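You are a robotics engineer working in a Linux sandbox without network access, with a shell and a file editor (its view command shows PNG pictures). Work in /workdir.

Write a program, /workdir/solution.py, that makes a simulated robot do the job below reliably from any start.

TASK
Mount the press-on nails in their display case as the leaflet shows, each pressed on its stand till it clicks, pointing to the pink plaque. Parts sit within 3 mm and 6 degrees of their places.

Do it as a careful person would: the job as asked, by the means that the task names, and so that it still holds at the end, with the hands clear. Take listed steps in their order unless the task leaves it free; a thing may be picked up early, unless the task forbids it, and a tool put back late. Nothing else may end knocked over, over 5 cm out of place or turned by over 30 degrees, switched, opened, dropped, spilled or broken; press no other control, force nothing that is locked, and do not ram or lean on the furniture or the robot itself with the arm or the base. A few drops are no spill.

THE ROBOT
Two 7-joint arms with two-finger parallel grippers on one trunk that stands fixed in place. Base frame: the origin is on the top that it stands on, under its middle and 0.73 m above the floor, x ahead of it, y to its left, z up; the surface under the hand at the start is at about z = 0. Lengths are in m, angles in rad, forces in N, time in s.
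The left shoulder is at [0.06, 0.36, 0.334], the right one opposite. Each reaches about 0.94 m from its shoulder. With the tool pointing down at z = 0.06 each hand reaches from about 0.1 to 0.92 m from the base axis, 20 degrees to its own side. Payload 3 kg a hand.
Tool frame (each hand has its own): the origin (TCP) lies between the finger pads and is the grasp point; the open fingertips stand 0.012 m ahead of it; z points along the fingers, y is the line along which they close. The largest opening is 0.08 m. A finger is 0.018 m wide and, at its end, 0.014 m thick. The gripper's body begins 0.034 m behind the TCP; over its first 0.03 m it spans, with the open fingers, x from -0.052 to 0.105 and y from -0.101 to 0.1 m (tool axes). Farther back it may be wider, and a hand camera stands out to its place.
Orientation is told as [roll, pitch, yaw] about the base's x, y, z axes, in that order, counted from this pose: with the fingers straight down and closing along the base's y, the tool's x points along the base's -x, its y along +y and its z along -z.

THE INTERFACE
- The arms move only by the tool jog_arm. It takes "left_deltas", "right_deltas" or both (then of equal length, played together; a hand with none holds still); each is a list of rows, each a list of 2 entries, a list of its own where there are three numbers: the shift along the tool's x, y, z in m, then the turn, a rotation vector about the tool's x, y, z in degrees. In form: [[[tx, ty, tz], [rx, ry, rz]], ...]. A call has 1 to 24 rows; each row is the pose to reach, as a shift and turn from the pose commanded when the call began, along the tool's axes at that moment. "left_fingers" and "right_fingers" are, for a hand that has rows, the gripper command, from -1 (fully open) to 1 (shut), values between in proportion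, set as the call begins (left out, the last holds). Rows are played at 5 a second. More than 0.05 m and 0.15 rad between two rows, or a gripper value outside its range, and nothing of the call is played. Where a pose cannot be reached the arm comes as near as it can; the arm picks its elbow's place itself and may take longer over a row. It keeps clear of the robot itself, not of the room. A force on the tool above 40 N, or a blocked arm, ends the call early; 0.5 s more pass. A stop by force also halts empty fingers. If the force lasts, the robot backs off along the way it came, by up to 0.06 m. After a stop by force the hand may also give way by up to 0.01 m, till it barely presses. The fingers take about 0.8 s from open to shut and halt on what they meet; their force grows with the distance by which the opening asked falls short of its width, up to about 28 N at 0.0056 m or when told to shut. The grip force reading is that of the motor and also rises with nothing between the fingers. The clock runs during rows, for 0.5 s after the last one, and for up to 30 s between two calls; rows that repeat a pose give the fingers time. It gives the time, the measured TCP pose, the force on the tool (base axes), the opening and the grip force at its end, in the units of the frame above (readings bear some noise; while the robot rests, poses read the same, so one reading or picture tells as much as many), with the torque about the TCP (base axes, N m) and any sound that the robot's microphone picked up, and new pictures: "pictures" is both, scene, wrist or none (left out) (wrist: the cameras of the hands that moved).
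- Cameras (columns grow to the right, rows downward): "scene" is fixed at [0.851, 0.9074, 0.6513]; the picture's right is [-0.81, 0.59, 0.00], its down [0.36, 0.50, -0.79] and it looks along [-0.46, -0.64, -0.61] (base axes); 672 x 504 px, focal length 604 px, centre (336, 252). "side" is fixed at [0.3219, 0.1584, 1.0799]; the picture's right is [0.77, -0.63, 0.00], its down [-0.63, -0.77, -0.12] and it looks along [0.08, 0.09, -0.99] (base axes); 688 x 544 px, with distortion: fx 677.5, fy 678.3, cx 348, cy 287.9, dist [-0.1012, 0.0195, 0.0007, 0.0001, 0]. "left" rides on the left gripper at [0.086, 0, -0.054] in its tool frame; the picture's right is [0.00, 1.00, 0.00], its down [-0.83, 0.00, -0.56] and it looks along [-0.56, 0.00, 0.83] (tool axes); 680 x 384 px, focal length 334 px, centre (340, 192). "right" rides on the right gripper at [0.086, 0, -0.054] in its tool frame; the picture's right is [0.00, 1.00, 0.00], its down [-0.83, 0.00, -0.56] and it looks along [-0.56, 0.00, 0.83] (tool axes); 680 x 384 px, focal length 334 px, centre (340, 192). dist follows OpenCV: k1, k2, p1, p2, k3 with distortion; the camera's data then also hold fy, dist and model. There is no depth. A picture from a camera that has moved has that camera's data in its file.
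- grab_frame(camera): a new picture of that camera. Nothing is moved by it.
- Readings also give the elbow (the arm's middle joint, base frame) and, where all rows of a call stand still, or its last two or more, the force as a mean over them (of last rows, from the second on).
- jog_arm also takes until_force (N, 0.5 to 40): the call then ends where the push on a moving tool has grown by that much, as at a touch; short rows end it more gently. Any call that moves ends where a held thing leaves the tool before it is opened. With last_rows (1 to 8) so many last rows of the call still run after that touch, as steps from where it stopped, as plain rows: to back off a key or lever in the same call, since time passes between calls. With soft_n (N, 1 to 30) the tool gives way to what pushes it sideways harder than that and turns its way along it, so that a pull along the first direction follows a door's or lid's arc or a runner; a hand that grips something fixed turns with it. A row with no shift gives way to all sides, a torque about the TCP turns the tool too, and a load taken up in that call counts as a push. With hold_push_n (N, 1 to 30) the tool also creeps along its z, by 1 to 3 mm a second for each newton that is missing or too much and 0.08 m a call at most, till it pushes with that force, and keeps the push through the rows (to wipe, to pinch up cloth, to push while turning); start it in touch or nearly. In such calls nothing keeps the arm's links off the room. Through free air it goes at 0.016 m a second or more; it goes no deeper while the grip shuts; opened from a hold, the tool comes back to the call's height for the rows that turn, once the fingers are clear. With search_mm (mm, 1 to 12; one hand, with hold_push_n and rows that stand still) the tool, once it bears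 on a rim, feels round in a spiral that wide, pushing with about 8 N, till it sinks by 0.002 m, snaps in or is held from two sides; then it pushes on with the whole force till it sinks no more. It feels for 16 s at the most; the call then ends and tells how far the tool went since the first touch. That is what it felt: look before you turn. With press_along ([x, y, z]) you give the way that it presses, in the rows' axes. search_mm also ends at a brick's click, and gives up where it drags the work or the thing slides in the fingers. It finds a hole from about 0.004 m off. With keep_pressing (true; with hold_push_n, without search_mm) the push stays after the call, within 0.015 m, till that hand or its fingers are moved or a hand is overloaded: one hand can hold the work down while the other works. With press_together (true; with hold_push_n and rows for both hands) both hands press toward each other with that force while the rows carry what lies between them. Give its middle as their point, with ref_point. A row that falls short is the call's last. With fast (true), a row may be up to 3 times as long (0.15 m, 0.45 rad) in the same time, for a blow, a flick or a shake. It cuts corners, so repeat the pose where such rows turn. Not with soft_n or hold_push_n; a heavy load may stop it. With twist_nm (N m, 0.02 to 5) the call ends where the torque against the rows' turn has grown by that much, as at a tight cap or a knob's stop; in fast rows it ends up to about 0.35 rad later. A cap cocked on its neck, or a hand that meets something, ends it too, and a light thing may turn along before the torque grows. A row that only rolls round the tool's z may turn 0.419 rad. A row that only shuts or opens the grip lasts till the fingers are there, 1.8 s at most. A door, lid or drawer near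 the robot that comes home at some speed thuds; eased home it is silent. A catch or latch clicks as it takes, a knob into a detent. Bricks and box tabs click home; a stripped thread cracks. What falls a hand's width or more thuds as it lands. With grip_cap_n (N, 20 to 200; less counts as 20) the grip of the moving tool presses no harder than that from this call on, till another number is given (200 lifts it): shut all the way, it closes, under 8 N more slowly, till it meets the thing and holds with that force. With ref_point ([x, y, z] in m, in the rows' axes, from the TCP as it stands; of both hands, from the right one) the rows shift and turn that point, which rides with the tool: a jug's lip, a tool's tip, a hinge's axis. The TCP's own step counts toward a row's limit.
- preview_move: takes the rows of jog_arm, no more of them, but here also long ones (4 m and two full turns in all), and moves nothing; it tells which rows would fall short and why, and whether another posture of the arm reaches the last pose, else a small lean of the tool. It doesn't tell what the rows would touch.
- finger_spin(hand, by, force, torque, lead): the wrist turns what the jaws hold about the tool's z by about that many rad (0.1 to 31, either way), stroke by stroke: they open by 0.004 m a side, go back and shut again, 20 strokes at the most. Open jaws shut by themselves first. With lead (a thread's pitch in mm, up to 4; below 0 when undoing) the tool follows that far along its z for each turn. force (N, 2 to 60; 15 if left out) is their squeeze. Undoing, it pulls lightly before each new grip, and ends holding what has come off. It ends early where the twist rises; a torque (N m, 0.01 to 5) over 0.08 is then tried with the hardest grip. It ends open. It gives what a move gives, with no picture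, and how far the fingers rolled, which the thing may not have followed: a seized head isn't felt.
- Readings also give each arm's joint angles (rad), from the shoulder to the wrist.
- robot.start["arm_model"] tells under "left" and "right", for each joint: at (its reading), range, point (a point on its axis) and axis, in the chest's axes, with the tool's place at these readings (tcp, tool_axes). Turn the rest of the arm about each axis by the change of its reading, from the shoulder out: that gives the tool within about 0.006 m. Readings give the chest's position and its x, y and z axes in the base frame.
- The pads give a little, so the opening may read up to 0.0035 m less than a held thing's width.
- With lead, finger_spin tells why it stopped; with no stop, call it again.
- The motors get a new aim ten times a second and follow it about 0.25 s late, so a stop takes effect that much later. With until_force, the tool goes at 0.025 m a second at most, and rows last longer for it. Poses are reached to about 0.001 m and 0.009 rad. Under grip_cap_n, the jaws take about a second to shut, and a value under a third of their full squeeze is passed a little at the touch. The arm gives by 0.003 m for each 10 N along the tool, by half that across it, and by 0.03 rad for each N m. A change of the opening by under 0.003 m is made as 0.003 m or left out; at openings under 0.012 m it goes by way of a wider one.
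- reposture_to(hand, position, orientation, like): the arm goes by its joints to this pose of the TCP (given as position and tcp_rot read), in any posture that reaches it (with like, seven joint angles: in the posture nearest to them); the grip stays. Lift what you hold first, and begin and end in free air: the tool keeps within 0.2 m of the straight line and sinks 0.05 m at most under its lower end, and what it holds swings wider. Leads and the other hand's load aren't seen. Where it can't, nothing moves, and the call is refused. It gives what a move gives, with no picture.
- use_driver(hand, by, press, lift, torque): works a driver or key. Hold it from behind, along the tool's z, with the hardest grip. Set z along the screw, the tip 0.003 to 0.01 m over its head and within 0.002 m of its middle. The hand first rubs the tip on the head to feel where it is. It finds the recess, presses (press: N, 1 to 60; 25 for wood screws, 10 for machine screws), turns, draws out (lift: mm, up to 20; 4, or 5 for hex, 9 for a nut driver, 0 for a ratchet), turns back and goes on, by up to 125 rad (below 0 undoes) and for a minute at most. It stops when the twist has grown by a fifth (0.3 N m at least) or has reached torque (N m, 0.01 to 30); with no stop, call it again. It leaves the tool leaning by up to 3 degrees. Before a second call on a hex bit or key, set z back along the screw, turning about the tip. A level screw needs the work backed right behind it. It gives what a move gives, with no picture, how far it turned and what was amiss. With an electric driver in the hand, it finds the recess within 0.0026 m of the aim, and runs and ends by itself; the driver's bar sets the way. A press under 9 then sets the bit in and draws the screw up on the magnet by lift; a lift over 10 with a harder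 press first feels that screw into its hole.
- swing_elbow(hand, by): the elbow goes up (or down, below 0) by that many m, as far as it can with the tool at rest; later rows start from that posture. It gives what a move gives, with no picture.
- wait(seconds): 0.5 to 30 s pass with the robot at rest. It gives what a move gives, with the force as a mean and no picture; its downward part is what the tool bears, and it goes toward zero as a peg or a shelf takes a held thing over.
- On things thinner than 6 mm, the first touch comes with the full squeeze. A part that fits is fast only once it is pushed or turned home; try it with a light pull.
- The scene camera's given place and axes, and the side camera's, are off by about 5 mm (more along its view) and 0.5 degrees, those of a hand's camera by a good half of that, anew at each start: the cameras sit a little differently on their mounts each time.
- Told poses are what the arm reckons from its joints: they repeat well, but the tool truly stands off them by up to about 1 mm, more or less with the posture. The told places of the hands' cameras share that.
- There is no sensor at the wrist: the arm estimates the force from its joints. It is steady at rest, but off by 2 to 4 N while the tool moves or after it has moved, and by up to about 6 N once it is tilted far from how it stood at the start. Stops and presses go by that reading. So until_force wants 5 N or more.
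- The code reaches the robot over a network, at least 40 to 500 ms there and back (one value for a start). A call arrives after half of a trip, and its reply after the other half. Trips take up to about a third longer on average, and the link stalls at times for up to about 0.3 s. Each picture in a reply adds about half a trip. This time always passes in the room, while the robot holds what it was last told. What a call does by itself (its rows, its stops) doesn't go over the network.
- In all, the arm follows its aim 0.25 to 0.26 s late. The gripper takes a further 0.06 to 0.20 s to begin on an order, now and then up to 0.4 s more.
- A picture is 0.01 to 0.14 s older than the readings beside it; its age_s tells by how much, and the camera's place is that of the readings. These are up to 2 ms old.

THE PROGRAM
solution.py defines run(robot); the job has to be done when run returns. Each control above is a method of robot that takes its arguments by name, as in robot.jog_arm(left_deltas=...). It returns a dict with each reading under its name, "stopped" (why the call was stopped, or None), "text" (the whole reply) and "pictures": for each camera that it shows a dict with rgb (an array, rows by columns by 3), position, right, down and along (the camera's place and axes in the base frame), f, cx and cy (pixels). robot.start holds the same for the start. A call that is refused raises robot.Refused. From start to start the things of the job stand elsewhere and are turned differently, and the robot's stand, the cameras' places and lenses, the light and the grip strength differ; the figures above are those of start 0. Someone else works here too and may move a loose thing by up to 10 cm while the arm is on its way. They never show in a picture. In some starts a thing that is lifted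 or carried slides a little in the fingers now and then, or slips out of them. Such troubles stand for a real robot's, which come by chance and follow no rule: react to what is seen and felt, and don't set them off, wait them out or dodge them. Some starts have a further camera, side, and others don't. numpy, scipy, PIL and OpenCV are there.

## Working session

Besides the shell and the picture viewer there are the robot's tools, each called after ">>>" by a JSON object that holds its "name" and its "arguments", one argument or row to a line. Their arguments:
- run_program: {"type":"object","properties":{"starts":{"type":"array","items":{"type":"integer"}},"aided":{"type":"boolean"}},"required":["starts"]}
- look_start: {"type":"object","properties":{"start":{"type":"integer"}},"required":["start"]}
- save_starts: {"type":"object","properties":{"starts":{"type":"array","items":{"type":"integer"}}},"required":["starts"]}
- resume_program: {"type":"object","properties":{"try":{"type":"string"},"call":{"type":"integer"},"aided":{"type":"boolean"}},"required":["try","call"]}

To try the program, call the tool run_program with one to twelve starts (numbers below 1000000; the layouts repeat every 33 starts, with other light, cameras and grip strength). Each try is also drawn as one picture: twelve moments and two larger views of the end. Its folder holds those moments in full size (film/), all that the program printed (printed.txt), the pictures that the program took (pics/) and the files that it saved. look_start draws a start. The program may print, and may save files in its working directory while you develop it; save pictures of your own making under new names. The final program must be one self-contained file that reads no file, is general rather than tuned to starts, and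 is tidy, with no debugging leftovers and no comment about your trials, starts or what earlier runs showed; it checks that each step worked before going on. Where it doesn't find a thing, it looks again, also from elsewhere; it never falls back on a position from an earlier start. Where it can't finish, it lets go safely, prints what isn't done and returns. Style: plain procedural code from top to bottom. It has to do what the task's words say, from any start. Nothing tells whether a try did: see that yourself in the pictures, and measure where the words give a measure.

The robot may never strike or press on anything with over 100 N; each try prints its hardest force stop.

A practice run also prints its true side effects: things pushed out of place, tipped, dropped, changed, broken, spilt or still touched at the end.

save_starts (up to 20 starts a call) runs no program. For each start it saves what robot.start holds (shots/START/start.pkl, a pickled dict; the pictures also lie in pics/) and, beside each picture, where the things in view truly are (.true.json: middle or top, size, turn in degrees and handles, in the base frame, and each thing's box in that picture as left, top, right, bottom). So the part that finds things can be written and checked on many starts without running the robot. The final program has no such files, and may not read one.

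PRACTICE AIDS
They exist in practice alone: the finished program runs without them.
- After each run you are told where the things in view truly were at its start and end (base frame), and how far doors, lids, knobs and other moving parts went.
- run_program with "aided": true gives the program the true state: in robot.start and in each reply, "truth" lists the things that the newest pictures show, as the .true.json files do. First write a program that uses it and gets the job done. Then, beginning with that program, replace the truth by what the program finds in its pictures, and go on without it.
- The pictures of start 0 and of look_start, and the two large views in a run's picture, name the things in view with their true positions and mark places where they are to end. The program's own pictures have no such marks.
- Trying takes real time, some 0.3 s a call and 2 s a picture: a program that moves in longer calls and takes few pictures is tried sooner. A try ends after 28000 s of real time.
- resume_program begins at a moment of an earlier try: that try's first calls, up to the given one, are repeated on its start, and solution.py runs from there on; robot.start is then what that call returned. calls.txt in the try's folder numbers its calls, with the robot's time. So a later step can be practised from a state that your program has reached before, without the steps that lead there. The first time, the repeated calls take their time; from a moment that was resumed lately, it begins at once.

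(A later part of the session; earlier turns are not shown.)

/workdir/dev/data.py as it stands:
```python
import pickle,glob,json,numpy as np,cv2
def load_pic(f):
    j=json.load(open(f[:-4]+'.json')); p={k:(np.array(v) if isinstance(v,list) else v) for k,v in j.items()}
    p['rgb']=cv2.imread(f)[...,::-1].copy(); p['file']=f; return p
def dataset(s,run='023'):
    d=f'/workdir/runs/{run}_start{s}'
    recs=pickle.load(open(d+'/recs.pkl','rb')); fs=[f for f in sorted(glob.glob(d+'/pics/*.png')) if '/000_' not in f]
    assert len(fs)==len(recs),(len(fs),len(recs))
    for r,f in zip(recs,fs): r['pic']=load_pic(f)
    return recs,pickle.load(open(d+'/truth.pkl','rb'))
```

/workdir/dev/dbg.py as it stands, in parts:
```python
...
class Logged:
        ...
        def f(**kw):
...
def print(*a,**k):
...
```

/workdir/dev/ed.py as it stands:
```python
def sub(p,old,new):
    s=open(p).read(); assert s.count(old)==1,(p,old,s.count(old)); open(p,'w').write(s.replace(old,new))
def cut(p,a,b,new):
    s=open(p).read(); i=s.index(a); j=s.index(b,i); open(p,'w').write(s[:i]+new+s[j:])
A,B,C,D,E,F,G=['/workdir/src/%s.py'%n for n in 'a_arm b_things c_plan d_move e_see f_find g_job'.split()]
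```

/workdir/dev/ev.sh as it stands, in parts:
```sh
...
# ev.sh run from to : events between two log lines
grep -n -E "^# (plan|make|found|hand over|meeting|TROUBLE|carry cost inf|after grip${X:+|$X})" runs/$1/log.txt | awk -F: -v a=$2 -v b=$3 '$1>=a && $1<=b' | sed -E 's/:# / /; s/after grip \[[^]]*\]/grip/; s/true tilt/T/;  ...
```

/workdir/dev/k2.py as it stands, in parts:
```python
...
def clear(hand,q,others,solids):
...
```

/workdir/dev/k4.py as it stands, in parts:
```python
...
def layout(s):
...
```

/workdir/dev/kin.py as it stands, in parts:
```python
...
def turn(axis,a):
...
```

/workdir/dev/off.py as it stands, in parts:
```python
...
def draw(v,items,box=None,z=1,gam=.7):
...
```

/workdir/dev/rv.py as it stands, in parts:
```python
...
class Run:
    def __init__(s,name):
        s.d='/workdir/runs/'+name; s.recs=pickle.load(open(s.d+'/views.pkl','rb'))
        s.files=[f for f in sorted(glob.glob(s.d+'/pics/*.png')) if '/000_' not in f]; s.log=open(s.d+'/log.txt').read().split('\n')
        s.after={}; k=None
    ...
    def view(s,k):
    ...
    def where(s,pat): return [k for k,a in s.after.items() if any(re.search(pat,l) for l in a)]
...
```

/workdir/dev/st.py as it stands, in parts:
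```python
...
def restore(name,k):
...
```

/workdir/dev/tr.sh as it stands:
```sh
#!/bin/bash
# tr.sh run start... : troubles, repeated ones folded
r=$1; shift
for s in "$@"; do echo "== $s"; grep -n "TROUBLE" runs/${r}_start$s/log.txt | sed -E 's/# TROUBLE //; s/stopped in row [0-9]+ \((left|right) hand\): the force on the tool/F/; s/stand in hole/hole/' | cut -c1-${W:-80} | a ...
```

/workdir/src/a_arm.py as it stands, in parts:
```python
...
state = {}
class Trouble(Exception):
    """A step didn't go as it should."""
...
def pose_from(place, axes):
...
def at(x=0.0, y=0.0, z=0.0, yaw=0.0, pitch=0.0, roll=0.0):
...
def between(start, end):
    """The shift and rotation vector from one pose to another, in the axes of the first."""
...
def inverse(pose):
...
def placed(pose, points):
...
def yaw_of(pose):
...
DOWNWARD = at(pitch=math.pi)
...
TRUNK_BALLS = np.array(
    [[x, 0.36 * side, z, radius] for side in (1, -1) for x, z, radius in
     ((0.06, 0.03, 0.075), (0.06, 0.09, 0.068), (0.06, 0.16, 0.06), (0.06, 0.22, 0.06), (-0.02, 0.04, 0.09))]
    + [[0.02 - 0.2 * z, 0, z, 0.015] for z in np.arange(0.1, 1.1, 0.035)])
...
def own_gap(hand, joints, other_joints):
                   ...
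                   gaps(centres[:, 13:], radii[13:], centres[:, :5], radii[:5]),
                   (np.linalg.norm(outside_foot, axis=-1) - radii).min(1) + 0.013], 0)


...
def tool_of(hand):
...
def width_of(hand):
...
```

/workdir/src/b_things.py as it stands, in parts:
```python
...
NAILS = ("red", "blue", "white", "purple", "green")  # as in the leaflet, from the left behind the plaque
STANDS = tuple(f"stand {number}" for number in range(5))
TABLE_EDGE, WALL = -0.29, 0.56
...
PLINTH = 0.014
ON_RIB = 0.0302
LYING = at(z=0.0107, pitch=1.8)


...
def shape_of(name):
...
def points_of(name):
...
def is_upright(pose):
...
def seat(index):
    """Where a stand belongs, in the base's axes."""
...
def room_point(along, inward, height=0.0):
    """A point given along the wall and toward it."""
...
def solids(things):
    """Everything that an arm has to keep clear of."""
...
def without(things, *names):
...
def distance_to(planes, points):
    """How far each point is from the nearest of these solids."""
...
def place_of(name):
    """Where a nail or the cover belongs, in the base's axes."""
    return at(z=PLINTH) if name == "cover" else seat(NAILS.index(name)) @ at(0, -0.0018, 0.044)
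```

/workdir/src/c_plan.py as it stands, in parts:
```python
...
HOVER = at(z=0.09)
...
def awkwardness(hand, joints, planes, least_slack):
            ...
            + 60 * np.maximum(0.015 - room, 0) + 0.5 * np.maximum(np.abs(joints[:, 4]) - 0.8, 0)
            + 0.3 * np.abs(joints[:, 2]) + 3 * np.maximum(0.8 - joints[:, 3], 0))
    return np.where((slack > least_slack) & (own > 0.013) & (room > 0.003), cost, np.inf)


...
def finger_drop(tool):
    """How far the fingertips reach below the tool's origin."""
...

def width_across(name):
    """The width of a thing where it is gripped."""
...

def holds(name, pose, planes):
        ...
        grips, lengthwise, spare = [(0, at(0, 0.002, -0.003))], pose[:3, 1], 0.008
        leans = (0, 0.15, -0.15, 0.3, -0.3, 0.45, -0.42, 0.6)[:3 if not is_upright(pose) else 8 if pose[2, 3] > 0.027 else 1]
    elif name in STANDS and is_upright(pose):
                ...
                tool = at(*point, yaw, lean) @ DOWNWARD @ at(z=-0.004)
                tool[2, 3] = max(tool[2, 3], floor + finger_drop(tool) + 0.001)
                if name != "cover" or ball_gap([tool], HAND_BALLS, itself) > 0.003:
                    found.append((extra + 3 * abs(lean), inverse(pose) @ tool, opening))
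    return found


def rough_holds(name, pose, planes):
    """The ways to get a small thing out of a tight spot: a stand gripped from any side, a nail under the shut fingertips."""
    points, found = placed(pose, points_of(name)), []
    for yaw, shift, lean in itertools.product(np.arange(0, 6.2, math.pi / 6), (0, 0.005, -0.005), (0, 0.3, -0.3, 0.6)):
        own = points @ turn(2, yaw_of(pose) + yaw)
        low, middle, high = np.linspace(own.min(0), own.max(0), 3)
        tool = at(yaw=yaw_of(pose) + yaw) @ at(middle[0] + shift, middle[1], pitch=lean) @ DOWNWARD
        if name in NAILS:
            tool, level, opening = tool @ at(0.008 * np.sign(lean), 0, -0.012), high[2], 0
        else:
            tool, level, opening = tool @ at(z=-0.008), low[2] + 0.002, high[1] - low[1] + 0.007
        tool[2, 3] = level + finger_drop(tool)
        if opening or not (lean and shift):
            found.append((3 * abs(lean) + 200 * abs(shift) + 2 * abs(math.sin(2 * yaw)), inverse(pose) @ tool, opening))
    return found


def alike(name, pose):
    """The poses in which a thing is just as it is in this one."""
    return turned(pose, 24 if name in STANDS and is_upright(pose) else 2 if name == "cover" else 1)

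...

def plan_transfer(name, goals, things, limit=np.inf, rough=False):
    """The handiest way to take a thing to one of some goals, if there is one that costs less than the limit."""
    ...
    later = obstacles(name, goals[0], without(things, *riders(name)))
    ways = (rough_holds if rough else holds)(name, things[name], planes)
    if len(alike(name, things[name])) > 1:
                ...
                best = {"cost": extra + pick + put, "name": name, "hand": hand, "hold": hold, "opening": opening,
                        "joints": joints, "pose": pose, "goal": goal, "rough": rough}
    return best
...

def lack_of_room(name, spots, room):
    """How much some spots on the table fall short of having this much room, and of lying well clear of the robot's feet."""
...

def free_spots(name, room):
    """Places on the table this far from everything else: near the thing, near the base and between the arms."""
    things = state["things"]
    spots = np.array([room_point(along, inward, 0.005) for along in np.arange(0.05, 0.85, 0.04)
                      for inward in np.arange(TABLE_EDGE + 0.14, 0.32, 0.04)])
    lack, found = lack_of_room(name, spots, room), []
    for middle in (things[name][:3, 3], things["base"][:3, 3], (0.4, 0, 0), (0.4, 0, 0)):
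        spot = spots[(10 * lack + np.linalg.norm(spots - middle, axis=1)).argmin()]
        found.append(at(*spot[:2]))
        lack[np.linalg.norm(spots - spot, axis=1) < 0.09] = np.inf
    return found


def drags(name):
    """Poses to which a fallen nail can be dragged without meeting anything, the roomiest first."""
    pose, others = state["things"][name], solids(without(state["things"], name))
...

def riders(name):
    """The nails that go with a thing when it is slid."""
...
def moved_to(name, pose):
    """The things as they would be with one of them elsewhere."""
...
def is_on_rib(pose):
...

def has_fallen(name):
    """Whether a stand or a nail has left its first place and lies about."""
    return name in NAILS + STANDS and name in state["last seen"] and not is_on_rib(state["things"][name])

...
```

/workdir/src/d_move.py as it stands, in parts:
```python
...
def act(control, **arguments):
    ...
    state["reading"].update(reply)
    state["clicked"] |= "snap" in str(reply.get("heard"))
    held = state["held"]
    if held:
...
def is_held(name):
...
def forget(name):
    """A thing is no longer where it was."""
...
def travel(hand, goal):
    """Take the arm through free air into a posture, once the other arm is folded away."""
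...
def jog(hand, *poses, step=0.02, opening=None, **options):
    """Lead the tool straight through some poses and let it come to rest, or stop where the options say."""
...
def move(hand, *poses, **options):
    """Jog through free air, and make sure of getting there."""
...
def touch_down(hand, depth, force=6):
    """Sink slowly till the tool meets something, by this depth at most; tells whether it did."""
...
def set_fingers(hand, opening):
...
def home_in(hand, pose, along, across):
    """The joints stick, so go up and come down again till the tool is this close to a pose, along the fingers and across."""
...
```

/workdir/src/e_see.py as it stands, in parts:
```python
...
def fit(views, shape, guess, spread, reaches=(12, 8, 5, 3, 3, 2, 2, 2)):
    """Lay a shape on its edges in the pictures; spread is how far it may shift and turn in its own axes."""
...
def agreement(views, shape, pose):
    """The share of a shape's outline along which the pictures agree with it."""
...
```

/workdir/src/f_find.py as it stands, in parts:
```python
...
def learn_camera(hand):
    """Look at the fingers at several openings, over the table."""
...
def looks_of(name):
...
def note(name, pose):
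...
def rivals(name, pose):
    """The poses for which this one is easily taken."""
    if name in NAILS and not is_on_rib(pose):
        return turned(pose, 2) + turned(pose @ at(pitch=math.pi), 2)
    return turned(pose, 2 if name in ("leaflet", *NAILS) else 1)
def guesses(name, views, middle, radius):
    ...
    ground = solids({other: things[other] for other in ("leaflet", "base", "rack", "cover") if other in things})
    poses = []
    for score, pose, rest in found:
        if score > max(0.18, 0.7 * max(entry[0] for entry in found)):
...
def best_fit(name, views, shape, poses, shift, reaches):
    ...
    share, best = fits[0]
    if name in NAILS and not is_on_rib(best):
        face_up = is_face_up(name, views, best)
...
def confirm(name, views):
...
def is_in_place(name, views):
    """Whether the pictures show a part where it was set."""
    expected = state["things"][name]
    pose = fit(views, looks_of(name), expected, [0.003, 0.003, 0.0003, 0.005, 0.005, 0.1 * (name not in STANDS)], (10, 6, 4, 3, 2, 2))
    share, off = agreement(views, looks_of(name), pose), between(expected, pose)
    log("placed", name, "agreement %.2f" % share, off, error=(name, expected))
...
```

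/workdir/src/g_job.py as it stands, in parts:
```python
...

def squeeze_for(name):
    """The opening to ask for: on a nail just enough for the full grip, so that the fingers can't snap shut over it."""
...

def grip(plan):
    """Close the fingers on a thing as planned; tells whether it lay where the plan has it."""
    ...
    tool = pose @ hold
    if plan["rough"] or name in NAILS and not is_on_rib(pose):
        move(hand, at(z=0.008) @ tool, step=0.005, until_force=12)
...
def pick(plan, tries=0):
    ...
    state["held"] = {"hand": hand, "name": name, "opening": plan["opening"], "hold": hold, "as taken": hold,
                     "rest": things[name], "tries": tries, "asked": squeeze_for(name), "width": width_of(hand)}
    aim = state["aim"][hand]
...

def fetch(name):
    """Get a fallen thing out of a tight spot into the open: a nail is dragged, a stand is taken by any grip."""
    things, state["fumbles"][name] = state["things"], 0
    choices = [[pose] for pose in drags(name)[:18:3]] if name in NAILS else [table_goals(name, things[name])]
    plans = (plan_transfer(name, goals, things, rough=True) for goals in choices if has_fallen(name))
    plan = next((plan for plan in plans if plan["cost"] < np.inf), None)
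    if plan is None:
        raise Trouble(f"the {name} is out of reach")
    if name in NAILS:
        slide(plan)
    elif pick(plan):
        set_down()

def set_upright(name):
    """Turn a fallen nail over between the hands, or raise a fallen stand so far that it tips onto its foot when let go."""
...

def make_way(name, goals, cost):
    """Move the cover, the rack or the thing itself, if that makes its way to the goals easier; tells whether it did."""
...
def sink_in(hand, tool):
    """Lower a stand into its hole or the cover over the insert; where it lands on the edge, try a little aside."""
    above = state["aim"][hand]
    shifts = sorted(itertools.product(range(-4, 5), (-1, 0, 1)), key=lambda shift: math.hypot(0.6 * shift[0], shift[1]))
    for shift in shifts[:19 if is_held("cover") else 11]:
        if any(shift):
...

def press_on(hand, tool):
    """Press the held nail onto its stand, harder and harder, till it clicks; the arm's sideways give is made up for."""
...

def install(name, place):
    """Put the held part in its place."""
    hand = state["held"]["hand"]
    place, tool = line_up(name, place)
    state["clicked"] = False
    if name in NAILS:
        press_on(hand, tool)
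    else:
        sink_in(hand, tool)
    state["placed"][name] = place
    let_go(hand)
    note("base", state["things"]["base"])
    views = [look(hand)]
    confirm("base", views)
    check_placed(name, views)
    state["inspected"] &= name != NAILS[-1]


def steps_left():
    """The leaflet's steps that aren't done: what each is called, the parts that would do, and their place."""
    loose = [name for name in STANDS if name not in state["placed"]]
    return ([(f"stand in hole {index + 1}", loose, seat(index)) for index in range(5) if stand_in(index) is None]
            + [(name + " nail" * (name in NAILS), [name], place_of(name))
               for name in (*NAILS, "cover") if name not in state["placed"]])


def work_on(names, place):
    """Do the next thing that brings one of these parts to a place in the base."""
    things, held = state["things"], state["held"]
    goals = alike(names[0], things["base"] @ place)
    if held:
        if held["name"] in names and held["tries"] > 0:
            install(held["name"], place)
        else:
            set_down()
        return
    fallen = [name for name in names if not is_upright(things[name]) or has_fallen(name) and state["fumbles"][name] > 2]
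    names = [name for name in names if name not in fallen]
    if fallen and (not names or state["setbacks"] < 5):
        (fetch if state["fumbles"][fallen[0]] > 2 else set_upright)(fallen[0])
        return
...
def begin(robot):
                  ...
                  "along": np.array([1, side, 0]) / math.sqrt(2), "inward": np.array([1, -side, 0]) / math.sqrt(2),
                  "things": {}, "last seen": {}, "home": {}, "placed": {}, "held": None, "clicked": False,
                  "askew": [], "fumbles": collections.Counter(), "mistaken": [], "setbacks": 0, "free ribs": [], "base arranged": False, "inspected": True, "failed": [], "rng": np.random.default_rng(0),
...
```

```bash
cd /workdir/dev; cat k6.py; cat k4.py | head -40; cat off.py | head -30
```

```text
# offline: walk through the job with the planner only
from k4 import *
def log(*a,**k):
    if a[0].startswith(('make way','base ')): out.append('<'+' '.join(str(x) for x in a)+'>')
def slide(plan):
    state['things'].update(moved_to(plan['name'],plan['goal'])); out.append('SLIDE %s %s%.1f'%(plan['name'],plan['hand'][0],plan['cost']))
def pick(plan):
    n=plan['name']; th=state['things']; out.append('%s%s%.1f'%(n[0].upper(),plan['hand'][0],plan['cost']))
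    if n in NAILS and is_on_rib(th[n]): rib=inverse(th['rack'])@th[n]; state['free ribs'].append(rib); state['rib way']=rib[:3,1]
    state['held']=dict(plan,misses=0); return True
def set_down(goals): h=state['held']; state['things'][h['name']]=h['goal']; state['held']=None; out.append('down')
def install(name,place): state['placed'][name]=place; state['held']=None; note('base',state['things']['base'])
look=check_hold=lambda *a:None
import off
for k in 'log slide pick set_down install look check_hold'.split(): setattr(off,k,globals()[k])
if __name__=='__main__':
  for s in map(int,sys.argv[1:]):
    th=layout(s); state['things']=th; state['home']=dict(th); out=[]; t0=time.time(); arrange_base()
    try:
        for _ in range(40):
            if not steps_left(): break
            work_on(*steps_left()[0][1:])
    except Trouble as e: out.append('!!! '+str(e))
    print(s,state['near'][0],*out,'%.0fs'%(time.time()-t0),flush=True)
from off import *
from lay import truth
import os; os.chdir('/workdir')
def layout(s):
    st=pickle.load(open(f'shots/{s}/start.pkl','rb')); near='left' if st['left_position'][1]+st['right_position'][1]>0 else 'right'
    setup([dict(near=near)]); th=true_things(truth(s))
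    if 'rack' not in th and 'green' in th: th['rack']=at(z=-th['green'][2,3])@th['green']@at(0,0.052)
    for n in NAILS:
        if n in th: th[n][2,3]=ON_RIB
    return th
def f(p): return '%s%.1f'%(p[1][0],p[0]) if len(p)>1 else '----'
if __name__=='__main__':
  for s in range(int(sys.argv[1]),33,2):
    th=layout(s); out=[]; t0=time.time(); base=th['base']; st=[n for n in th if 'stand' in n]
    pl=solids(without(th,*st))
    out+=['%.1f'%min(e+cheapest(h,alike('stand',th[n]),hold,solids(without(th,n)),w)[0] for h in SIDE for e,hold,w in holds(n)) for n in st]+['|']
    for k in range(5):
        out.append('%.1f'%min(e+cheapest(h,alike('stand',base@seat(k)),hold,pl,.018)[0] for h in SIDE for e,hold,w in holds('stand')))
    th=without(th,*st); th.update({'stand %d'%k:base@seat(k) for k in range(5)}); out.append('|')
    for n in NAILS:
        if n not in th: out.append('?'); continue
        g=goal_of(n,base); p=plan_transfer(n,g,th); o=f(p)
        if len(p)==1:
            o='('+f(plan_transfer(n,g,without(th,'cover')))+' '+f(plan_transfer(n,th[n],without(th,'cover')))+' '+f(plan_transfer(n,g,{**without(th,'cover'),n:g}))+')'
        out.append(o); th[n]=g
    out+=['|',f(plan_transfer('cover',goal_of('cover',base),th)) if 'cover' in th else '?']
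    print(s,state['near'][0],*out,'%.0fs'%(time.time()-t0),flush=True)
# offline harness: program pieces + dataset views
import sys,glob,pickle,re,ast,time; sys.path.insert(0,'/workdir/dev')
for f in sorted(glob.glob('/workdir/src/*.py')): exec(compile(open(f).read(),f,'exec'))
def log(*a,**k): pass
from data import *
from tile import tile
np.set_printoptions(suppress=True,linewidth=200,precision=2)
TRUE={'nail display base':'base','clear cover':'cover','leaflet':'leaflet','nail drying block':'rack'}
def true_things(T):
    out={}; k=0
    for t in T:
        n=TRUE.get(t['name']) or (t['name'].split()[0] if 'tip' in t['name'] else None)
        if t['name']=='nail stand': n='stand %d'%k; k+=1
        if n: out[n]=at(*t['centre'][:2],t['centre'][2] if n in NAILS else t['foot_top_z'][0],math.radians(t['yaw']))
    return out
REST={True:[-1.3,-.1,0,2.3,0,.95,-.8],False:[.15,-.95,0,2.85,0,1.25,-.6]}
def setup(recs):
    near=recs[0]['near']; side=SIDE[near]
    state.update(near=near,along=np.array([1,side,0])/2**.5,inward=np.array([1,-side,0])/2**.5,mount={h:CAMERA for h in SIDE},things={},placed={},held=None,failed=[],home={}); state.update({'last seen':{},'askew':[],'setbacks':0,'mistaken':[],'fumbles':collections.Counter(),'free ribs':[],'clicked':False,'base arranged':False,'rng':np.random.default_rng(0)})
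    state['table tint']={h:np.float32([.22,.03,4.8]) for h in SIDE}
def view_of(r):
    h=r['hand']; tool=pose_from(*r['pose']) if isinstance(r['pose'],tuple) else r['pose']
    state['reading']={h+'_position':tool[:3,3],h+'_tcp_rot':Rotation.from_matrix((tool@DOWNWARD)[:3,:3]).as_euler('xyz'),h+'_width':r['width'],OTHER[h]+'_joint angles':REST[OTHER[h]==state['near']]}
    v=make_view(r['pic'],h); v['tag']=r['tag']; v['hand']=h; return v
COL=dict(table=(200,170,255),white=(255,255,255),dark=(40,40,40),plaque=(255,0,255),cover=(150,150,100),gold=(0,200,255),wood=(20,70,140),red=(0,0,255),blue=(255,0,0),green=(0,160,0),purple=(160,0,130))
def tint_pic(v): return (sum(v['tints'][k][...,None]*np.float32(c) for k,c in COL.items())*(.5+.5*v['open'][...,None])).astype('uint8')
def draw(v,items,box=None,z=1,gam=.7):
    im=(255*(v['rgb'][...,::-1]/255)**gam).astype('uint8')
    if box is None: box=(0,0,680,384)
    x0,y0,w,h=[int(b) for b in box]; im=cv2.copyMakeBorder(im,200,200,200,200,0)[y0+200:y0+200+h,x0+200:x0+200+w]
```

```bash
cd /workdir; for d in runs/03[89]_start*; do grep -E -B3 "^# placed cover" $d/log.txt | grep -E "picture|placed cover|confirm base" | sed -E 's/# //; s/agreement //; s/moved \[[^]]*\]//; s/\| err.*//; s/^[0-9]+ picture/p/; s/ (left|right)//; s/confirm //; s/placed //' | tr '\n' ';' | cut -c1-260 | sed "s|^|$(basename $d): |"; grep -A8 "in hand cover" $d/log.txt | grep lowered | tail -1| cut -c1-60; done | grep -v '^$' | head -24
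```

```text
038_start1: base 0.25  ;cover 0.07 [-0.2 -0.3 0.0 mm 0.0 -0.0 -0.0 deg] ;p 80;base 0.28  ;cover 0.11 [4.2 -0.3 0.1 mm -0.0 -0.0 -0.2 deg] ;
038_start10: base 0.26  ;cover 0.27 [-2.5 -0.6 -0.0 mm -0.0 0.1 0.2 deg] ;
# lowered None [1.0 -0.1 6.9 mm 0.1 -0.3 0.0 deg]
038_start14: base 0.25  ;cover 0.03 [0.4 -0.1 0.0 mm 0.0 -0.0 0.1 deg] ;p 84;base 0.25  ;cover 0.10 [3.4 -0.3 0.1 mm -0.0 -0.1 0.1 deg] ;
# lowered None [0.1 0.2 1.4 mm -0.1 -0.2 0.1 deg]
038_start15: base 0.31  ;cover 0.25 [-0.7 -0.0 0.0 mm 0.0 -0.0 0.1 deg] ;
# lowered None [0.4 0.2 -0.9 mm 0.1 -0.0 0.2 deg]
038_start3: base 0.23  ;cover 0.09 [0.7 -0.1 0.0 mm -0.0 -0.0 0.4 deg] ;p 105;base 0.33  ;cover 0.29 [-0.4 -0.1 0.1 mm 0.0 -0.0 0.3 deg] ;
# lowered None [3.6 0.3 7.6 mm -0.1 -0.2 0.0 deg]
038_start6: base 0.33  ;cover 0.47 [-0.1 -0.2 0.1 mm 0.0 -0.0 0.2 deg] ;
# lowered None [0.3 0.5 0.2 mm -0.0 -0.1 -0.0 deg]
038_start9: base 0.23  ;cover 0.17 [0.7 -0.2 0.0 mm 0.0 0.0 0.1 deg] ;p 175;base 0.19  ;cover 0.12 [1.9 -0.3 0.0 mm 0.0 -0.0 0.2 deg] ;
# lowered None [-3.1 -0.4 2.7 mm 0.2 -0.2 -0.1 deg]
039_start16: base 0.32  ;cover 0.05 [-0.3 0.3 0.0 mm 0.0 0.0 -0.7 deg] ;p 163;base 0.39  ;cover 0.32 [-1.4 0.5 -0.0 mm 0.0 0.0 -0.1 deg] ;
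# lowered (0, 0) [0.1 0.0 7.3 mm 0.0 -0.3 0.0 deg]
039_start21: base 0.21  ;cover 0.01 [0.0 0.1 0.0 mm -0.0 -0.0 0.1 deg] ;p 133;base 0.29  ;cover 0.24 [-2.1 -0.3 0.1 mm 0.0 0.0 0.1 deg] ;
# lowered (0, 0) [-0.9 0.1 0.0 mm 0.0 0.3 0.1 deg]
039_start24: base 0.27  ;cover 0.08 [-0.1 0.1 0.0 mm -0.0 0.0 -0.3 deg] ;p 178;base 0.35  ;cover 0.19 [-2.0 0.8 0.1 mm 0.0 -0.1 -0.4 deg] ;
# lowered (0, 0) [0.1 -0.1 7.1 mm -0.1 0.0 0.0 deg]
039_start27: base 0.27  ;cover 0.33 [0.8 -0.1 0.0 mm -0.0 -0.0 0.1 deg] ;
```

```bash
cd /workdir; for d in 039_start16 039_start24 039_start27; do grep -A70 "in hand cover" runs/$d/log.txt | grep -E "lowered|in hand cover|confirm base" | sed -E 's/# //; s/agreement //; s/true tilt.*//' | cut -c1-130 | head -9; echo; done; cd dev; cat > /tmp/a.py <<'E'
import sys; sys.path.insert(0,'/workdir/dev')
from rv import *
ims=[]
for n,ks in (('039_start24',(176,177,178)),('039_start21',(131,132,133))):
    r=Run(n)
    for k in ks:
        v=r.view(k-1); ims.append(cv2.resize(draw(v,[]),None,fx=.8,fy=.8))
cv2.imwrite('/tmp/v.png',np.vstack([np.hstack(ims[:3]),np.hstack(ims[3:])]))
E
python3 /tmp/a.py
```

```text
in hand cover 0.74 0.84 moved [0.3 0.0 -0.3 mm 0.0 0.1 0.1 deg] | err 0.5 1.0 -1.0 yaw -0 tilt 0 
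confirm base 0.55 moved [0.1 0.5 -0.3 mm 0.0 -0.0 0.3 deg] | err 0.2 0.6 5.7 yaw 0 tilt 0 
in hand cover 0.76 0.81 moved [0.3 -0.1 -0.1 mm 0.0 0.2 0.1 deg] | err 1.2 0.5 0.0 yaw 0 tilt 0 
confirm base 0.44 moved [-0.1 0.1 0.1 mm 0.0 0.0 -0.0 deg] | err 0.3 0.6 5.9 yaw 0 tilt 0 
lowered (0, 0) [0.1 0.0 7.3 mm 0.0 -0.3 0.0 deg]
lowered (-1, 0) [1.2 0.2 6.8 mm 0.0 0.1 -0.0 deg]
lowered (1, 0) [0.1 0.0 0.4 mm 0.0 0.1 -0.1 deg]
confirm base 0.32 moved [-0.0 -0.6 0.3 mm 0.0 0.0 0.3 deg] | err 0.9 1.0 6.2 yaw 0 tilt 0 
confirm base 0.39 moved [0.9 0.4 -0.1 mm -0.0 -0.1 -0.3 deg] | err 0.7 0.1 6.1 yaw 0 tilt 0 

in hand cover 0.69 0.68 moved [0.7 0.0 0.1 mm -0.0 0.1 0.0 deg] | err 0.6 -0.1 0.2 yaw -1 tilt 1 
confirm base 0.35 moved [-0.8 0.7 0.3 mm 0.0 0.0 0.1 deg] | err 0.4 -0.1 5.9 yaw 0 tilt 0 
in hand cover 0.68 0.72 moved [-0.3 0.1 0.4 mm -0.0 -0.1 0.1 deg] | err -0.2 -0.6 0.4 yaw -0 tilt 1 
confirm base 0.37 moved [0.2 0.1 0.6 mm 0.1 -0.0 -0.0 deg] | err 0.3 -0.4 6.5 yaw 0 tilt 0 
lowered (0, 0) [0.1 -0.1 7.1 mm -0.1 0.0 0.0 deg]
lowered (-1, 0) [1.3 -0.2 6.9 mm -0.1 0.0 0.0 deg]
lowered (1, 0) [-1.1 0.3 0.9 mm 0.3 0.3 -0.1 deg]
confirm base 0.27 moved [0.4 -0.3 0.2 mm -0.0 -0.0 0.0 deg] | err -0.1 0.5 6.7 yaw 1 tilt 0 
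confirm base 0.35 moved [0.4 -0.3 -0.4 mm -0.0 0.0 0.2 deg] | err -0.6 0.4 6.3 yaw 1 tilt 0 

in hand cover 0.78 0.78 moved [0.4 0.1 -0.1 mm -0.0 0.1 0.0 deg] | err -1.7 -0.0 0.4 yaw 0 tilt 0 
confirm base 0.40 moved [0.2 -0.6 -0.2 mm 0.0 -0.0 -0.2 deg] | err 0.0 0.2 6.9 yaw 0 tilt 0 
in hand cover 0.80 0.80 moved [0.2 0.0 -0.3 mm -0.0 -0.1 0.1 deg] | err -1.0 -0.7 0.1 yaw 0 tilt 0 
confirm base 0.34 moved [0.0 0.3 -0.0 mm 0.0 -0.1 0.0 deg] | err 0.1 -0.1 6.9 yaw 0 tilt 0 
lowered (0, 0) [-0.5 -0.1 5.0 mm 0.3 0.4 -0.1 deg]
lowered (-1, 0) [0.7 0.5 -0.7 mm 0.3 -0.8 0.1 deg]
confirm base 0.27 moved [-0.1 -0.2 0.2 mm 0.0 -0.0 -0.0 deg] | err 0.2 0.2 7.1 yaw 0 tilt 0 
```

View /tmp/v.png

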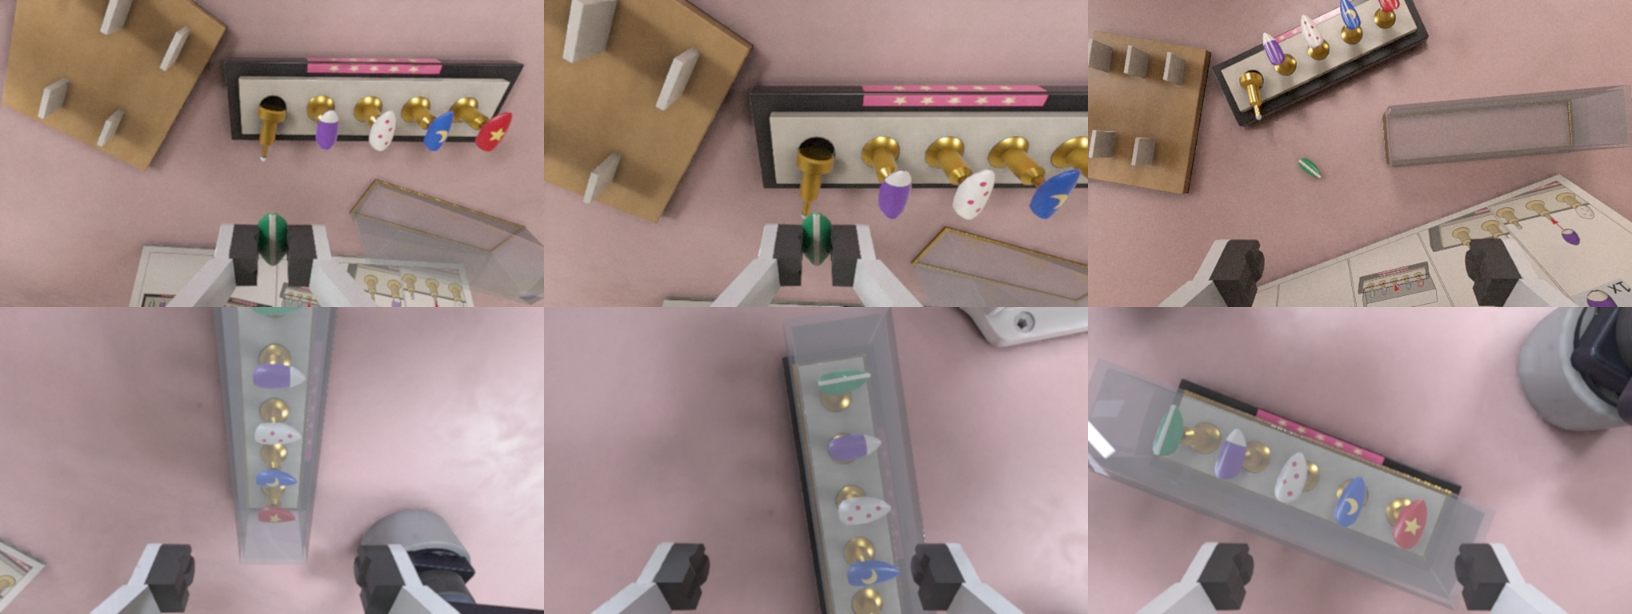

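```bash
cd /workdir; ls runs/039_start24/pics/*.png | wc -l; grep -c " picture " runs/039_start24/log.txt; ls runs/039_start24/pics | tail -3; M=900 dev/tr.sh 039 24; grep -n "placed cover" runs/039_start24/log.txt | cut -c1-50; grep -n "picture 17[5-8]" runs/039_start24/log.txt
```

```text
262
258
996_left.png
998_left.json
998_left.png
== 24
1040:green nail the green nail didn't click x2 | 1175:green nail the stand 4 isn't in its place | 1212:hole 5 the stand 4 isn't where it was | 1612:cover the cover isn't in its place | 1661:cover can't find the cover  x4
1602:# placed cover agreement 0.08 [-0.1 0.1 0.0 m
1611:# placed cover agreement 0.19 [-2.0 0.8 0.1 m
1581:903 picture 175 right
1598:914 picture 176 right
1606:918 picture 177 left
1608:920 picture 178 left
```

```bash
cd /workdir; cp -r src old/src_ctx8
cd dev; python3 - <<'E'
from ed import *
sub('/workdir/dev/rv.py',"s.files=[f for f in sorted(glob.glob(s.d+'/pics/*.png')) if '/000_' not in f]","s.files=sorted((f for f in glob.glob(s.d+'/pics/*.png') if '/000_' not in f),key=lambda f:int(f.split('/')[-1].split('_')[0]))")
E
cat > /tmp/a.py <<'E'
import sys; sys.path.insert(0,'/workdir/dev')
from st import *
for n,ks in (('039_start16',(161,162,163)),('039_start24',(176,177,178)),('039_start21',(131,132,133))):
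    r=restore(n,ks[-1]); st=dict(state); vs=[r.view(k-1) for k in ks]; state.update(st)
    e=state['things']['cover']; sh=shape_of('cover')
    for views in (vs[:1],vs[1:]):
        out=[]
        for g in (e,e@at(0,.012),e@at(.012,0)):
            p=fit(views,sh,g,[0.003, 0.003, 0.0003, 0.005, 0.005, 0.02],(10,6,4,3,2,2))
            out.append('%.2f %s'%(agreement(views,sh,p),np.round(1000*between(g,p)[:2],1)))
        print(n,out)
E
python3 /tmp/a.py
```

```text
039_start16 ['0.84 [-0.6  0.1]', '0.13 [-0.4 -1.1]', '0.67 [ 0.9 -0. ]']
039_start16 ['0.33 [-1.5  0. ]', '0.08 [-1.5 -1.1]', '0.20 [ 1.3 -0.1]']
039_start24 ['0.46 [-0.1  0.1]', '0.09 [-0.2  0.1]', '0.34 [0. 0.]']
039_start24 ['0.24 [-0.1  0.1]', '0.07 [-0.3 -0.2]', '0.20 [-0.8  0.1]']
039_start21 ['0.76 [ 0.4 -0.1]', '0.11 [ 0.3 -0.2]', '0.53 [ 0.  -0.1]']
039_start21 ['0.56 [-0.5  0.1]', '0.07 [-0.6 -0.8]', '0.39 [0.1 0.1]']
```

```bash
cd /workdir/dev; python3 - <<'E'
from ed import *
# ---- things
sub(B,'ON_RIB = 0.0302\n','ON_RIB = 0.0302\nON_STAND = 0.058\n')
sub(B,'seat(NAILS.index(name)) @ at(0, -0.0018, 0.044)','seat(NAILS.index(name)) @ at(0, -0.0018, ON_STAND - PLINTH)')
# ---- reach
sub(A,"(np.linalg.norm(outside_foot, axis=-1) - radii).min(1) + 0.013]","(np.linalg.norm(outside_foot, axis=-1) - radii).min(1) + 0.005]")
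sub(C,"""            + 0.3 * np.abs(joints[:, 2]) + 3 * np.maximum(0.8 - joints[:, 3], 0))
    return np.where((slack > least_slack) & (own > 0.013) & (room > 0.003), cost, np.inf)""",
"""            + 0.3 * np.abs(joints[:, 2]) + 3 * np.maximum(0.8 - joints[:, 3], 0)
            + 4 * (np.abs(joints[:, 4]) > 2) * (joints[:, 3] > 2.75))
    return np.where((slack > least_slack) & (own > 0.013) & (room > 0.003) & (joints[:, 3] > 0.62), cost, np.inf)""")
# ---- holds
sub(C,'''def width_across(name):''','''def tips_at(point, yaw, lean):
    """The tool's pose with the lowest part of the fingertips at a point."""
    tool = at(*point, yaw, lean) @ DOWNWARD @ at(np.clip(0.03 * lean, -0.0065, 0.0065), 0, -0.012)
    tool[2, 3] = point[2] + finger_drop(tool)
    return tool


def width_across(name):''')
sub(C,"[:3 if not is_upright(pose) else 8 if pose[2, 3] > 0.027 else 1]","[:8 if is_upright(pose) else 3]")
sub(C,"""                tool[2, 3] = max(tool[2, 3], floor + finger_drop(tool) + 0.001)
""","""                tool[2, 3] = max(tool[2, 3], floor + finger_drop(tool) + 0.001)
                if name in NAILS and not is_perched(pose):
                    tool = tips_at((*point[:2], floor + 0.001), yaw, lean)
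""")
cut(C,'def rough_holds','def alike','''def rough_holds(name, pose, planes):
    """The ways to get a small thing out of a tight spot, gripped from any side."""
    points, found = placed(pose, points_of(name)), []
    for yaw, shift, lean in itertools.product(np.arange(0, 6.2, math.pi / 6), (0, 0.005, -0.005), (0, 0.3, -0.3, 0.6)):
        axes = turn(2, yaw_of(pose) + yaw)
        low, middle, high = np.linspace((points @ axes).min(0), (points @ axes).max(0), 3)
        tool = tips_at(axes @ (middle[0] + shift, middle[1], low[2] + 0.002), yaw_of(pose) + yaw, lean)
        if not (lean and shift):
            found.append((3 * abs(lean) + 200 * abs(shift) + 2 * abs(math.sin(2 * yaw)) + 50 * (high[1] - low[1]),
                          inverse(pose) @ tool, high[1] - low[1] + 0.007))
    return found


def touches(name, pose, planes):
    """The ways to set the shut fingertips on a nail's crest, right over its stand."""
    return [(30 * abs(lean) + abs(math.cos(yaw)), tips_at((0, 0.0018, 0.0039), yaw, lean), 0)
            for yaw in np.arange(0, 6.2, math.pi / 6) for lean in (0, 0.1, -0.1, 0.25, -0.25, 0.45)]


''')
sub(C,'def plan_transfer(name, goals, things, limit=np.inf, rough=False):','def plan_transfer(name, goals, things, limit=np.inf, manner=holds):')
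sub(C,'ways = (rough_holds if rough else holds)(name, things[name], planes)','ways = manner(name, things[name], planes)')
sub(C,'"rough": rough}','"rough": manner is rough_holds}')
cut(C,'def lack_of_room','def riders','''def free_spots(name, room):
    """Places on the table this far from everything else: near the thing, near the base and between the arms."""
    things, found = state["things"], []
    spots = np.array([room_point(along, inward, 0.005) for along in np.arange(0.05, 0.85, 0.04)
                      for inward in np.arange(TABLE_EDGE + 0.14, 0.32, 0.04)])
    feet = np.linalg.norm(spots[:, None, :2] - TRUNK_BALLS[[0, 5, 10], :2], axis=-1).min(1)
    lack = np.maximum(room - distance_to(solids(without(things, name)), spots), 0) + np.maximum(0.3 - feet, 0) / 2
    for middle in (things[name][:3, 3], things["base"][:3, 3], (0.4, 0, 0), (0.4, 0, 0)):
        spot = spots[(10 * lack + np.linalg.norm(spots - middle, axis=1)).argmin()]
        found.append(at(*spot[:2]))
        lack[np.linalg.norm(spots - spot, axis=1) < 0.09] = np.inf
    return found


''')
sub(C,'''def has_fallen(name):''','''def is_perched(pose):
    """Whether a nail rests on a rib or on a stand."""
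    return is_on_rib(pose) or abs(pose[2, 3] - ON_STAND) < 0.005


def has_fallen(name):''')
sub(C,'and not is_on_rib(state["things"][name])','and not is_perched(state["things"][name])')
# ---- move
sub(D,'''    state["clicked"] |= "snap" in str(reply.get("heard"))
''','''    if "snap" in str(reply.get("heard")):
        state["clicked"].update(name for name in NAILS if name in state["placed"] or is_held(name))
''')
# ---- find
sub(F,'''    if name in NAILS and not is_on_rib(pose):
        return turned''','''    if name in NAILS and not is_perched(pose):
        return turned''')
sub(F,'if name in NAILS and not is_on_rib(best):','if name in NAILS and not is_perched(best):')
sub(F,'''    poses = []
    for score''','''    poses = [things["base"] @ place_of(name)] if name in NAILS and fell and "base" in things else []
    for score''')
sub(F,'''    expected = state["things"][name]
    pose = fit(views, looks_of(name), expected, [0.003, 0.003, 0.0003, 0.005, 0.005, 0.1 * (name not in STANDS)], (10, 6, 4, 3, 2, 2))
    share, off = agreement(views, looks_of(name), pose), between(expected, pose)''',
'''    expected, shape = state["things"][name], shape_of(name) if name == "cover" else looks_of(name)
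    pose = fit(views, shape, expected, [0.003, 0.003, 0.0003, 0.005, 0.005, 0.1 * (name not in STANDS)], (10, 6, 4, 3, 2, 2))
    share, off = agreement(views, shape, pose), between(expected, pose)''')
# ---- job
cut(G,'def squeeze_for','def grip','''def close_on(hand, name, stepwise):
    """Shut the fingers on a thing and give the opening asked; on a nail no further than needed, lest they ride up on it."""
    least = width_across(name) - 0.007 if name in NAILS else 0
    for asked in [*np.arange(width_of(hand) - 0.011, least + 0.003, -0.0035)] * stepwise + [least]:
        set_fingers(hand, asked)
        if width_of(hand) > asked + 0.0015:
            break
    return asked


''')
cut(G,'''    if plan["rough"] or name in NAILS and not is_on_rib(pose):''','def pick','''    if plan["rough"] or name in NAILS and not is_perched(pose):
        move(hand, at(z=0.008) @ tool, step=0.005, until_force=12)
        if not touch_down(hand, 0.018):
            raise Trouble(f"there is nothing under the {name}")
    else:
        move(hand, at(z=0.015) @ tool, tool, step=0.005, until_force=12)
        if name in NAILS:
            home_in(hand, tool, 0.0008, 0.00025)
    log("before grip", between(tool_of(hand), tool))
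    plan["asked"] = close_on(hand, name, plan["rough"] and name in NAILS)
    log("after grip", between(tool_of(hand), tool), width_of(hand), "asked", plan["asked"], "rough" * plan["rough"])
    if width_of(hand) < plan["asked"] + 0.0015 or not (plan["rough"] or -0.0045 < width_of(hand) - width_across(name) < 0.002):
        set_fingers(hand, plan["opening"])
        forget(name)
        raise Trouble(f"the fingers didn't get the {name}")
    state["fumbles"][name] = 0
    return True


''')
sub(G,'"asked": squeeze_for(name)','"asked": plan["asked"]')
cut(G,'def fetch','def set_upright','''def fetch(name):
    """Get a fallen thing out of a tight spot into the open, by any grip."""
    things, state["fumbles"][name] = state["things"], 0
    plan = plan_transfer(name, table_goals(name, things[name]), things, np.inf if has_fallen(name) else 0, rough_holds)
    if plan["cost"] == np.inf:
        raise Trouble(f"the {name} is out of reach")
    if pick(plan):
        set_down()


''')
cut(G,'def slide','def make_way','''def slide(plan):
    """Slide the base or the rack over the table."""
    name, hand = plan["name"], plan["hand"]
    if not grip(plan):
        return
    change, before, start = plan["goal"] @ inverse(state["things"][name]), tool_of(hand), state["aim"][hand]
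    end = pose_from((*(change @ start)[:2, 3], start[2, 3]), turn(2, yaw_of(change)) @ start[:3, :3])
    jog(hand, end, step=0.007, until_force=15)
    state["things"].update(moved_to(name, tool_of(hand) @ inverse(before) @ state["things"][name]))
    let_go(hand)


''')
cut(G,'def press_on','def steps_left','''def install(name, place):
    """Put the held part in its place."""
    hand = state["held"]["hand"]
    place, tool = line_up(name, place)
    sink_in(hand, tool)
    state["placed"][name] = place
    let_go(hand)
    review(hand, name)


def review(hand, name):
    """Look at the base and at the part that was just set in it."""
    note("base", state["things"]["base"])
    views = [look(hand)]
    confirm("base", views)
    check_placed(name, views)


def press_on(name):
    """Press a nail onto its stand with the shut fingertips, harder and harder, till it clicks."""
    things = state["things"]
    plan = plan_transfer(name, [things[name]], things, manner=touches)
    if plan["cost"] == np.inf:
        raise Trouble(f"the {name} nail is out of reach")
    hand = plan["hand"]
    log("press plan", name, hand, "cost %.1f" % plan["cost"], "lean %.2f" % math.asin(plan["hold"][2, 0]), "yaw %.0f" % math.degrees(yaw_of(plan["hold"])))
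    learn_camera(hand)
    travel(hand, plan["joints"])
    set_fingers(hand, 0)
    tool = confirm("base", [look(hand)]) @ place_of(name) @ plan["hold"]
    move(hand, at(z=0.05) @ tool, at(z=0.01) @ tool, until_force=8)
    touch_down(hand, 0.014, 5)
    touching = aim = state["aim"][hand]
    while name not in state["clicked"] and state["reading"][hand + "_wrist_force"][2] < 31 and aim[2, 3] > touching[2, 3] - 0.025:
        aim = at(*0.5 * (touching - tool_of(hand))[:2, 3], -0.0022) @ aim
        stopped = jog(hand, aim)["stopped"]
        log("press", between(tool_of(hand), tool), state["reading"][hand + "_wrist_force"], name in state["clicked"])
        if stopped or tool_of(hand)[2, 3] < tool[2, 3] - 0.004:
            break
    jog(hand, touching, at(z=0.01) @ touching, step=0.004)
    jog(hand, HOVER @ touching)
    set_fingers(hand, 0.03)
    if name not in state["clicked"]:
        forget(name)
        raise Trouble(f"the {name} nail didn't click")
    review(hand, name)
    state["inspected"] &= name != NAILS[-1]


''')
sub(G,'''    """Lower a stand into its hole or the cover over the insert; where it lands on the edge, try a little aside."""''',
'''    """Lower the held part till it rests in its place; where it lands on an edge, try a little aside."""''')
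sub(G,'for shift in shifts[:19 if is_held("cover") else 11]:','for shift in shifts[:19 if is_held("cover") else 11 if state["held"]["name"] in STANDS else 1]:')
sub(G,'''               for name in (*NAILS, "cover") if name not in state["placed"]])''','''               for name in (*NAILS, "cover") if name not in state["placed"] or name not in {*state["clicked"], "cover"}])''')
sub(G,'''        return
    fallen = [''','''        return
    if names[0] in state["placed"]:
        press_on(names[0])
        return
    fallen = [''')
sub(G,'"clicked": False','"clicked": set()')
sub('/workdir/dev/off.py',"'clicked':False","'clicked':set()")
E
cat > k6.py <<'E'
# offline: walk through the job with the planner only
from k4 import *
def log(*a,**k):
    if a[0].startswith(('make way',)) and a[-1]: out.append('<'+' '.join(str(x) for x in a[1:])+'>')
def lean(plan): l=math.asin((plan['pose']@plan['hold'])[2,0]); return '' if abs(l)<.01 else '/%.2f'%l
def slide(plan):
    state['things'].update(moved_to(plan['name'],plan['goal'])); out.append('SLIDE %s %s%.1f'%(plan['name'],plan['hand'][0],plan['cost']))
def pick(plan,tries=0):
    n=plan['name']; th=state['things']
    if plan['cost']>4 or n=='cover' and abs(plan['hold'][0,3])>.02: out.append('%s%s%.0f%s%s'%(n[0].upper(),plan['hand'][0],plan['cost'],lean(plan),'@%.2f'%plan['hold'][0,3] if n=='cover' else ''))
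    if n in NAILS and is_on_rib(th[n]): rib=inverse(th['rack'])@th[n]; state['free ribs'].append(rib); state['rib way']=rib[:3,1]
    state['held']=dict(plan,tries=tries); return True
def set_down(goals=None): h=state['held']; state['things'][h['name']]=state['last seen'][h['name']]=h['goal']; state['held']=None
def install(name,place): state['placed'][name]=place; state['held']=None; note('base',state['things']['base'])
def press_on(name):
    p=plan_transfer(name,[state['things'][name]],state['things'],manner=touches); state['clicked'].add(name)
    if p['cost']>3: out.append('press %s %.0f%s'%(name[0],p['cost'],lean(p) if 'hold' in p else ''))
look=check_hold=lambda *a:None
import off
for k in 'log slide pick set_down install look check_hold press_on'.split(): setattr(off,k,globals()[k])
out=[]
if __name__=='__main__':
  for s in map(int,sys.argv[1:]):
    th=layout(s); state['things']=th; state['home']=dict(th); out.clear(); t0=time.time(); arrange_base()
    try:
        for _ in range(50):
            if not steps_left(): break
            work_on(*steps_left()[0][1:])
        else: out.append('!!! LOOP')
    except Trouble as e: out.append('!!! '+str(e))
    print(s,state['near'][0],*out,'%.0fs'%(time.time()-t0),flush=True)
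E
export OMP_NUM_THREADS=1; (python3 k6.py $(seq 0 2 32) > /tmp/k0.txt 2>&1 &  python3 k6.py $(seq 1 2 32) > /tmp/k1.txt 2>&1; wait); cat /tmp/k0.txt /tmp/k1.txt | sort -n | cut -c1-200 | head -40
```

```text
0 l SLIDE base r1.4 press r 7/0.10 Br4/-0.15 <white inf -> 4.3 rack> SLIDE rack r1.3 28s
1 l <stand 1 5.6 -> 2.3 stand 1> <red inf -> 2.2 cover> 81s
2 r SLIDE base l1.5 Br5/0.45 <green 5.9 -> 2.9 rack> SLIDE rack r0.5 22s
3 l SLIDE base l2.5 press r 11/-0.25 <blue 9.8 -> 4.6 rack> SLIDE rack l0.3 press b 15/0.45 press w 12/0.25 press p 8/0.10 press g 4 Cl3/-0.45@-0.03 31s
4 l SLIDE base l5.9 Sl5/0.75 Sl4/0.75 press r 7/-0.10 <blue 25.3 -> 6.3 rack> SLIDE rack r5.2 press b 6/-0.10 <white inf -> 26.6 rack> SLIDE rack r4.2 <white 24.2 -> 20.8 white> Wl16/-0.15 press w 4 p
5 l SLIDE base r2.5 <purple inf -> 2.6 rack> SLIDE rack r0.9 31s
6 l SLIDE base r0.8 Sl4/-0.45 <purple 5.1 -> 2.4 rack> SLIDE rack r0.9 27s
7 l <blue inf -> 2.5 rack> SLIDE rack l0.2 7s
8 r <stand 1 12.5 -> 8.6 cover> Sr8/1.00 77s
9 r Sl6/0.75 Cl5/-0.20@-0.09 10s
10 l Cl2/0.25@0.03 6s
11 r SLIDE base l0.6 32s
12 l Sl4/0.75 <white inf -> 2.2 rack> SLIDE rack l0.3 Cl3/0.25@0.06 8s
13 l <white 9.9 -> 3.0 rack> SLIDE rack r1.5 7s
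14 l <blue inf -> 3.2 rack> SLIDE rack r1.4 20s
15 r Sr6/0.75 Sl9/-0.25 <red inf -> 4.7 red> Br5/0.45 17s
16 r Sr8/1.00 11s
17 l SLIDE base l0.6 <purple inf -> 2.7 rack> SLIDE rack r1.6 27s
18 r SLIDE base l2.4 Rr5/0.45 Br4/-0.42 22s
19 r SLIDE base l1.3 Gr4/0.30 24s
20 l SLIDE base r6.8 press r 5/-0.10 press b 4 press p 4 press g 5 19s
21 r SLIDE base l0.8 <white 7.0 -> 3.4 rack> SLIDE rack r0.3 <purple 14.8 -> 4.3 purple> <green inf -> 5.6 green> press g 4 34s
22 r 7s
23 l SLIDE base r2.1 press r 17/0.45 press b 10/-0.10 30s
24 l <blue inf -> 2.6 rack> SLIDE rack r0.9 <white inf -> 2.4 rack> SLIDE rack l0.7 9s
25 l SLIDE base r1.7 press p 4 <green 5.5 -> 5.0 rack> SLIDE rack l0.0 Gl4/0.45 press g 12/0.25 48s
26 r SLIDE base l5.0 <stand 3 inf -> 8.7 cover> Sr8/1.00 Rr5/0.45 press r 4 <blue 5.5 -> 5.3 blue> <white 5.6 -> 3.0 rack> SLIDE rack r0.3 <purple 16.5 -> 3.2 rack> SLIDE rack r0.5 Gr5/0.45 106s
27 l Sl5/0.75 press g 4 15s
28 l SLIDE base r4.0 <blue inf -> 5.0 rack> SLIDE rack l0.3 Cr3@-0.06 29s
29 l Pl5/0.45 4s
30 r 4s
31 r SLIDE base l2.0 Wr5/0.45 Pr5/0.45 press p 4 press g 11/-0.25 24s
32 l 7s
```

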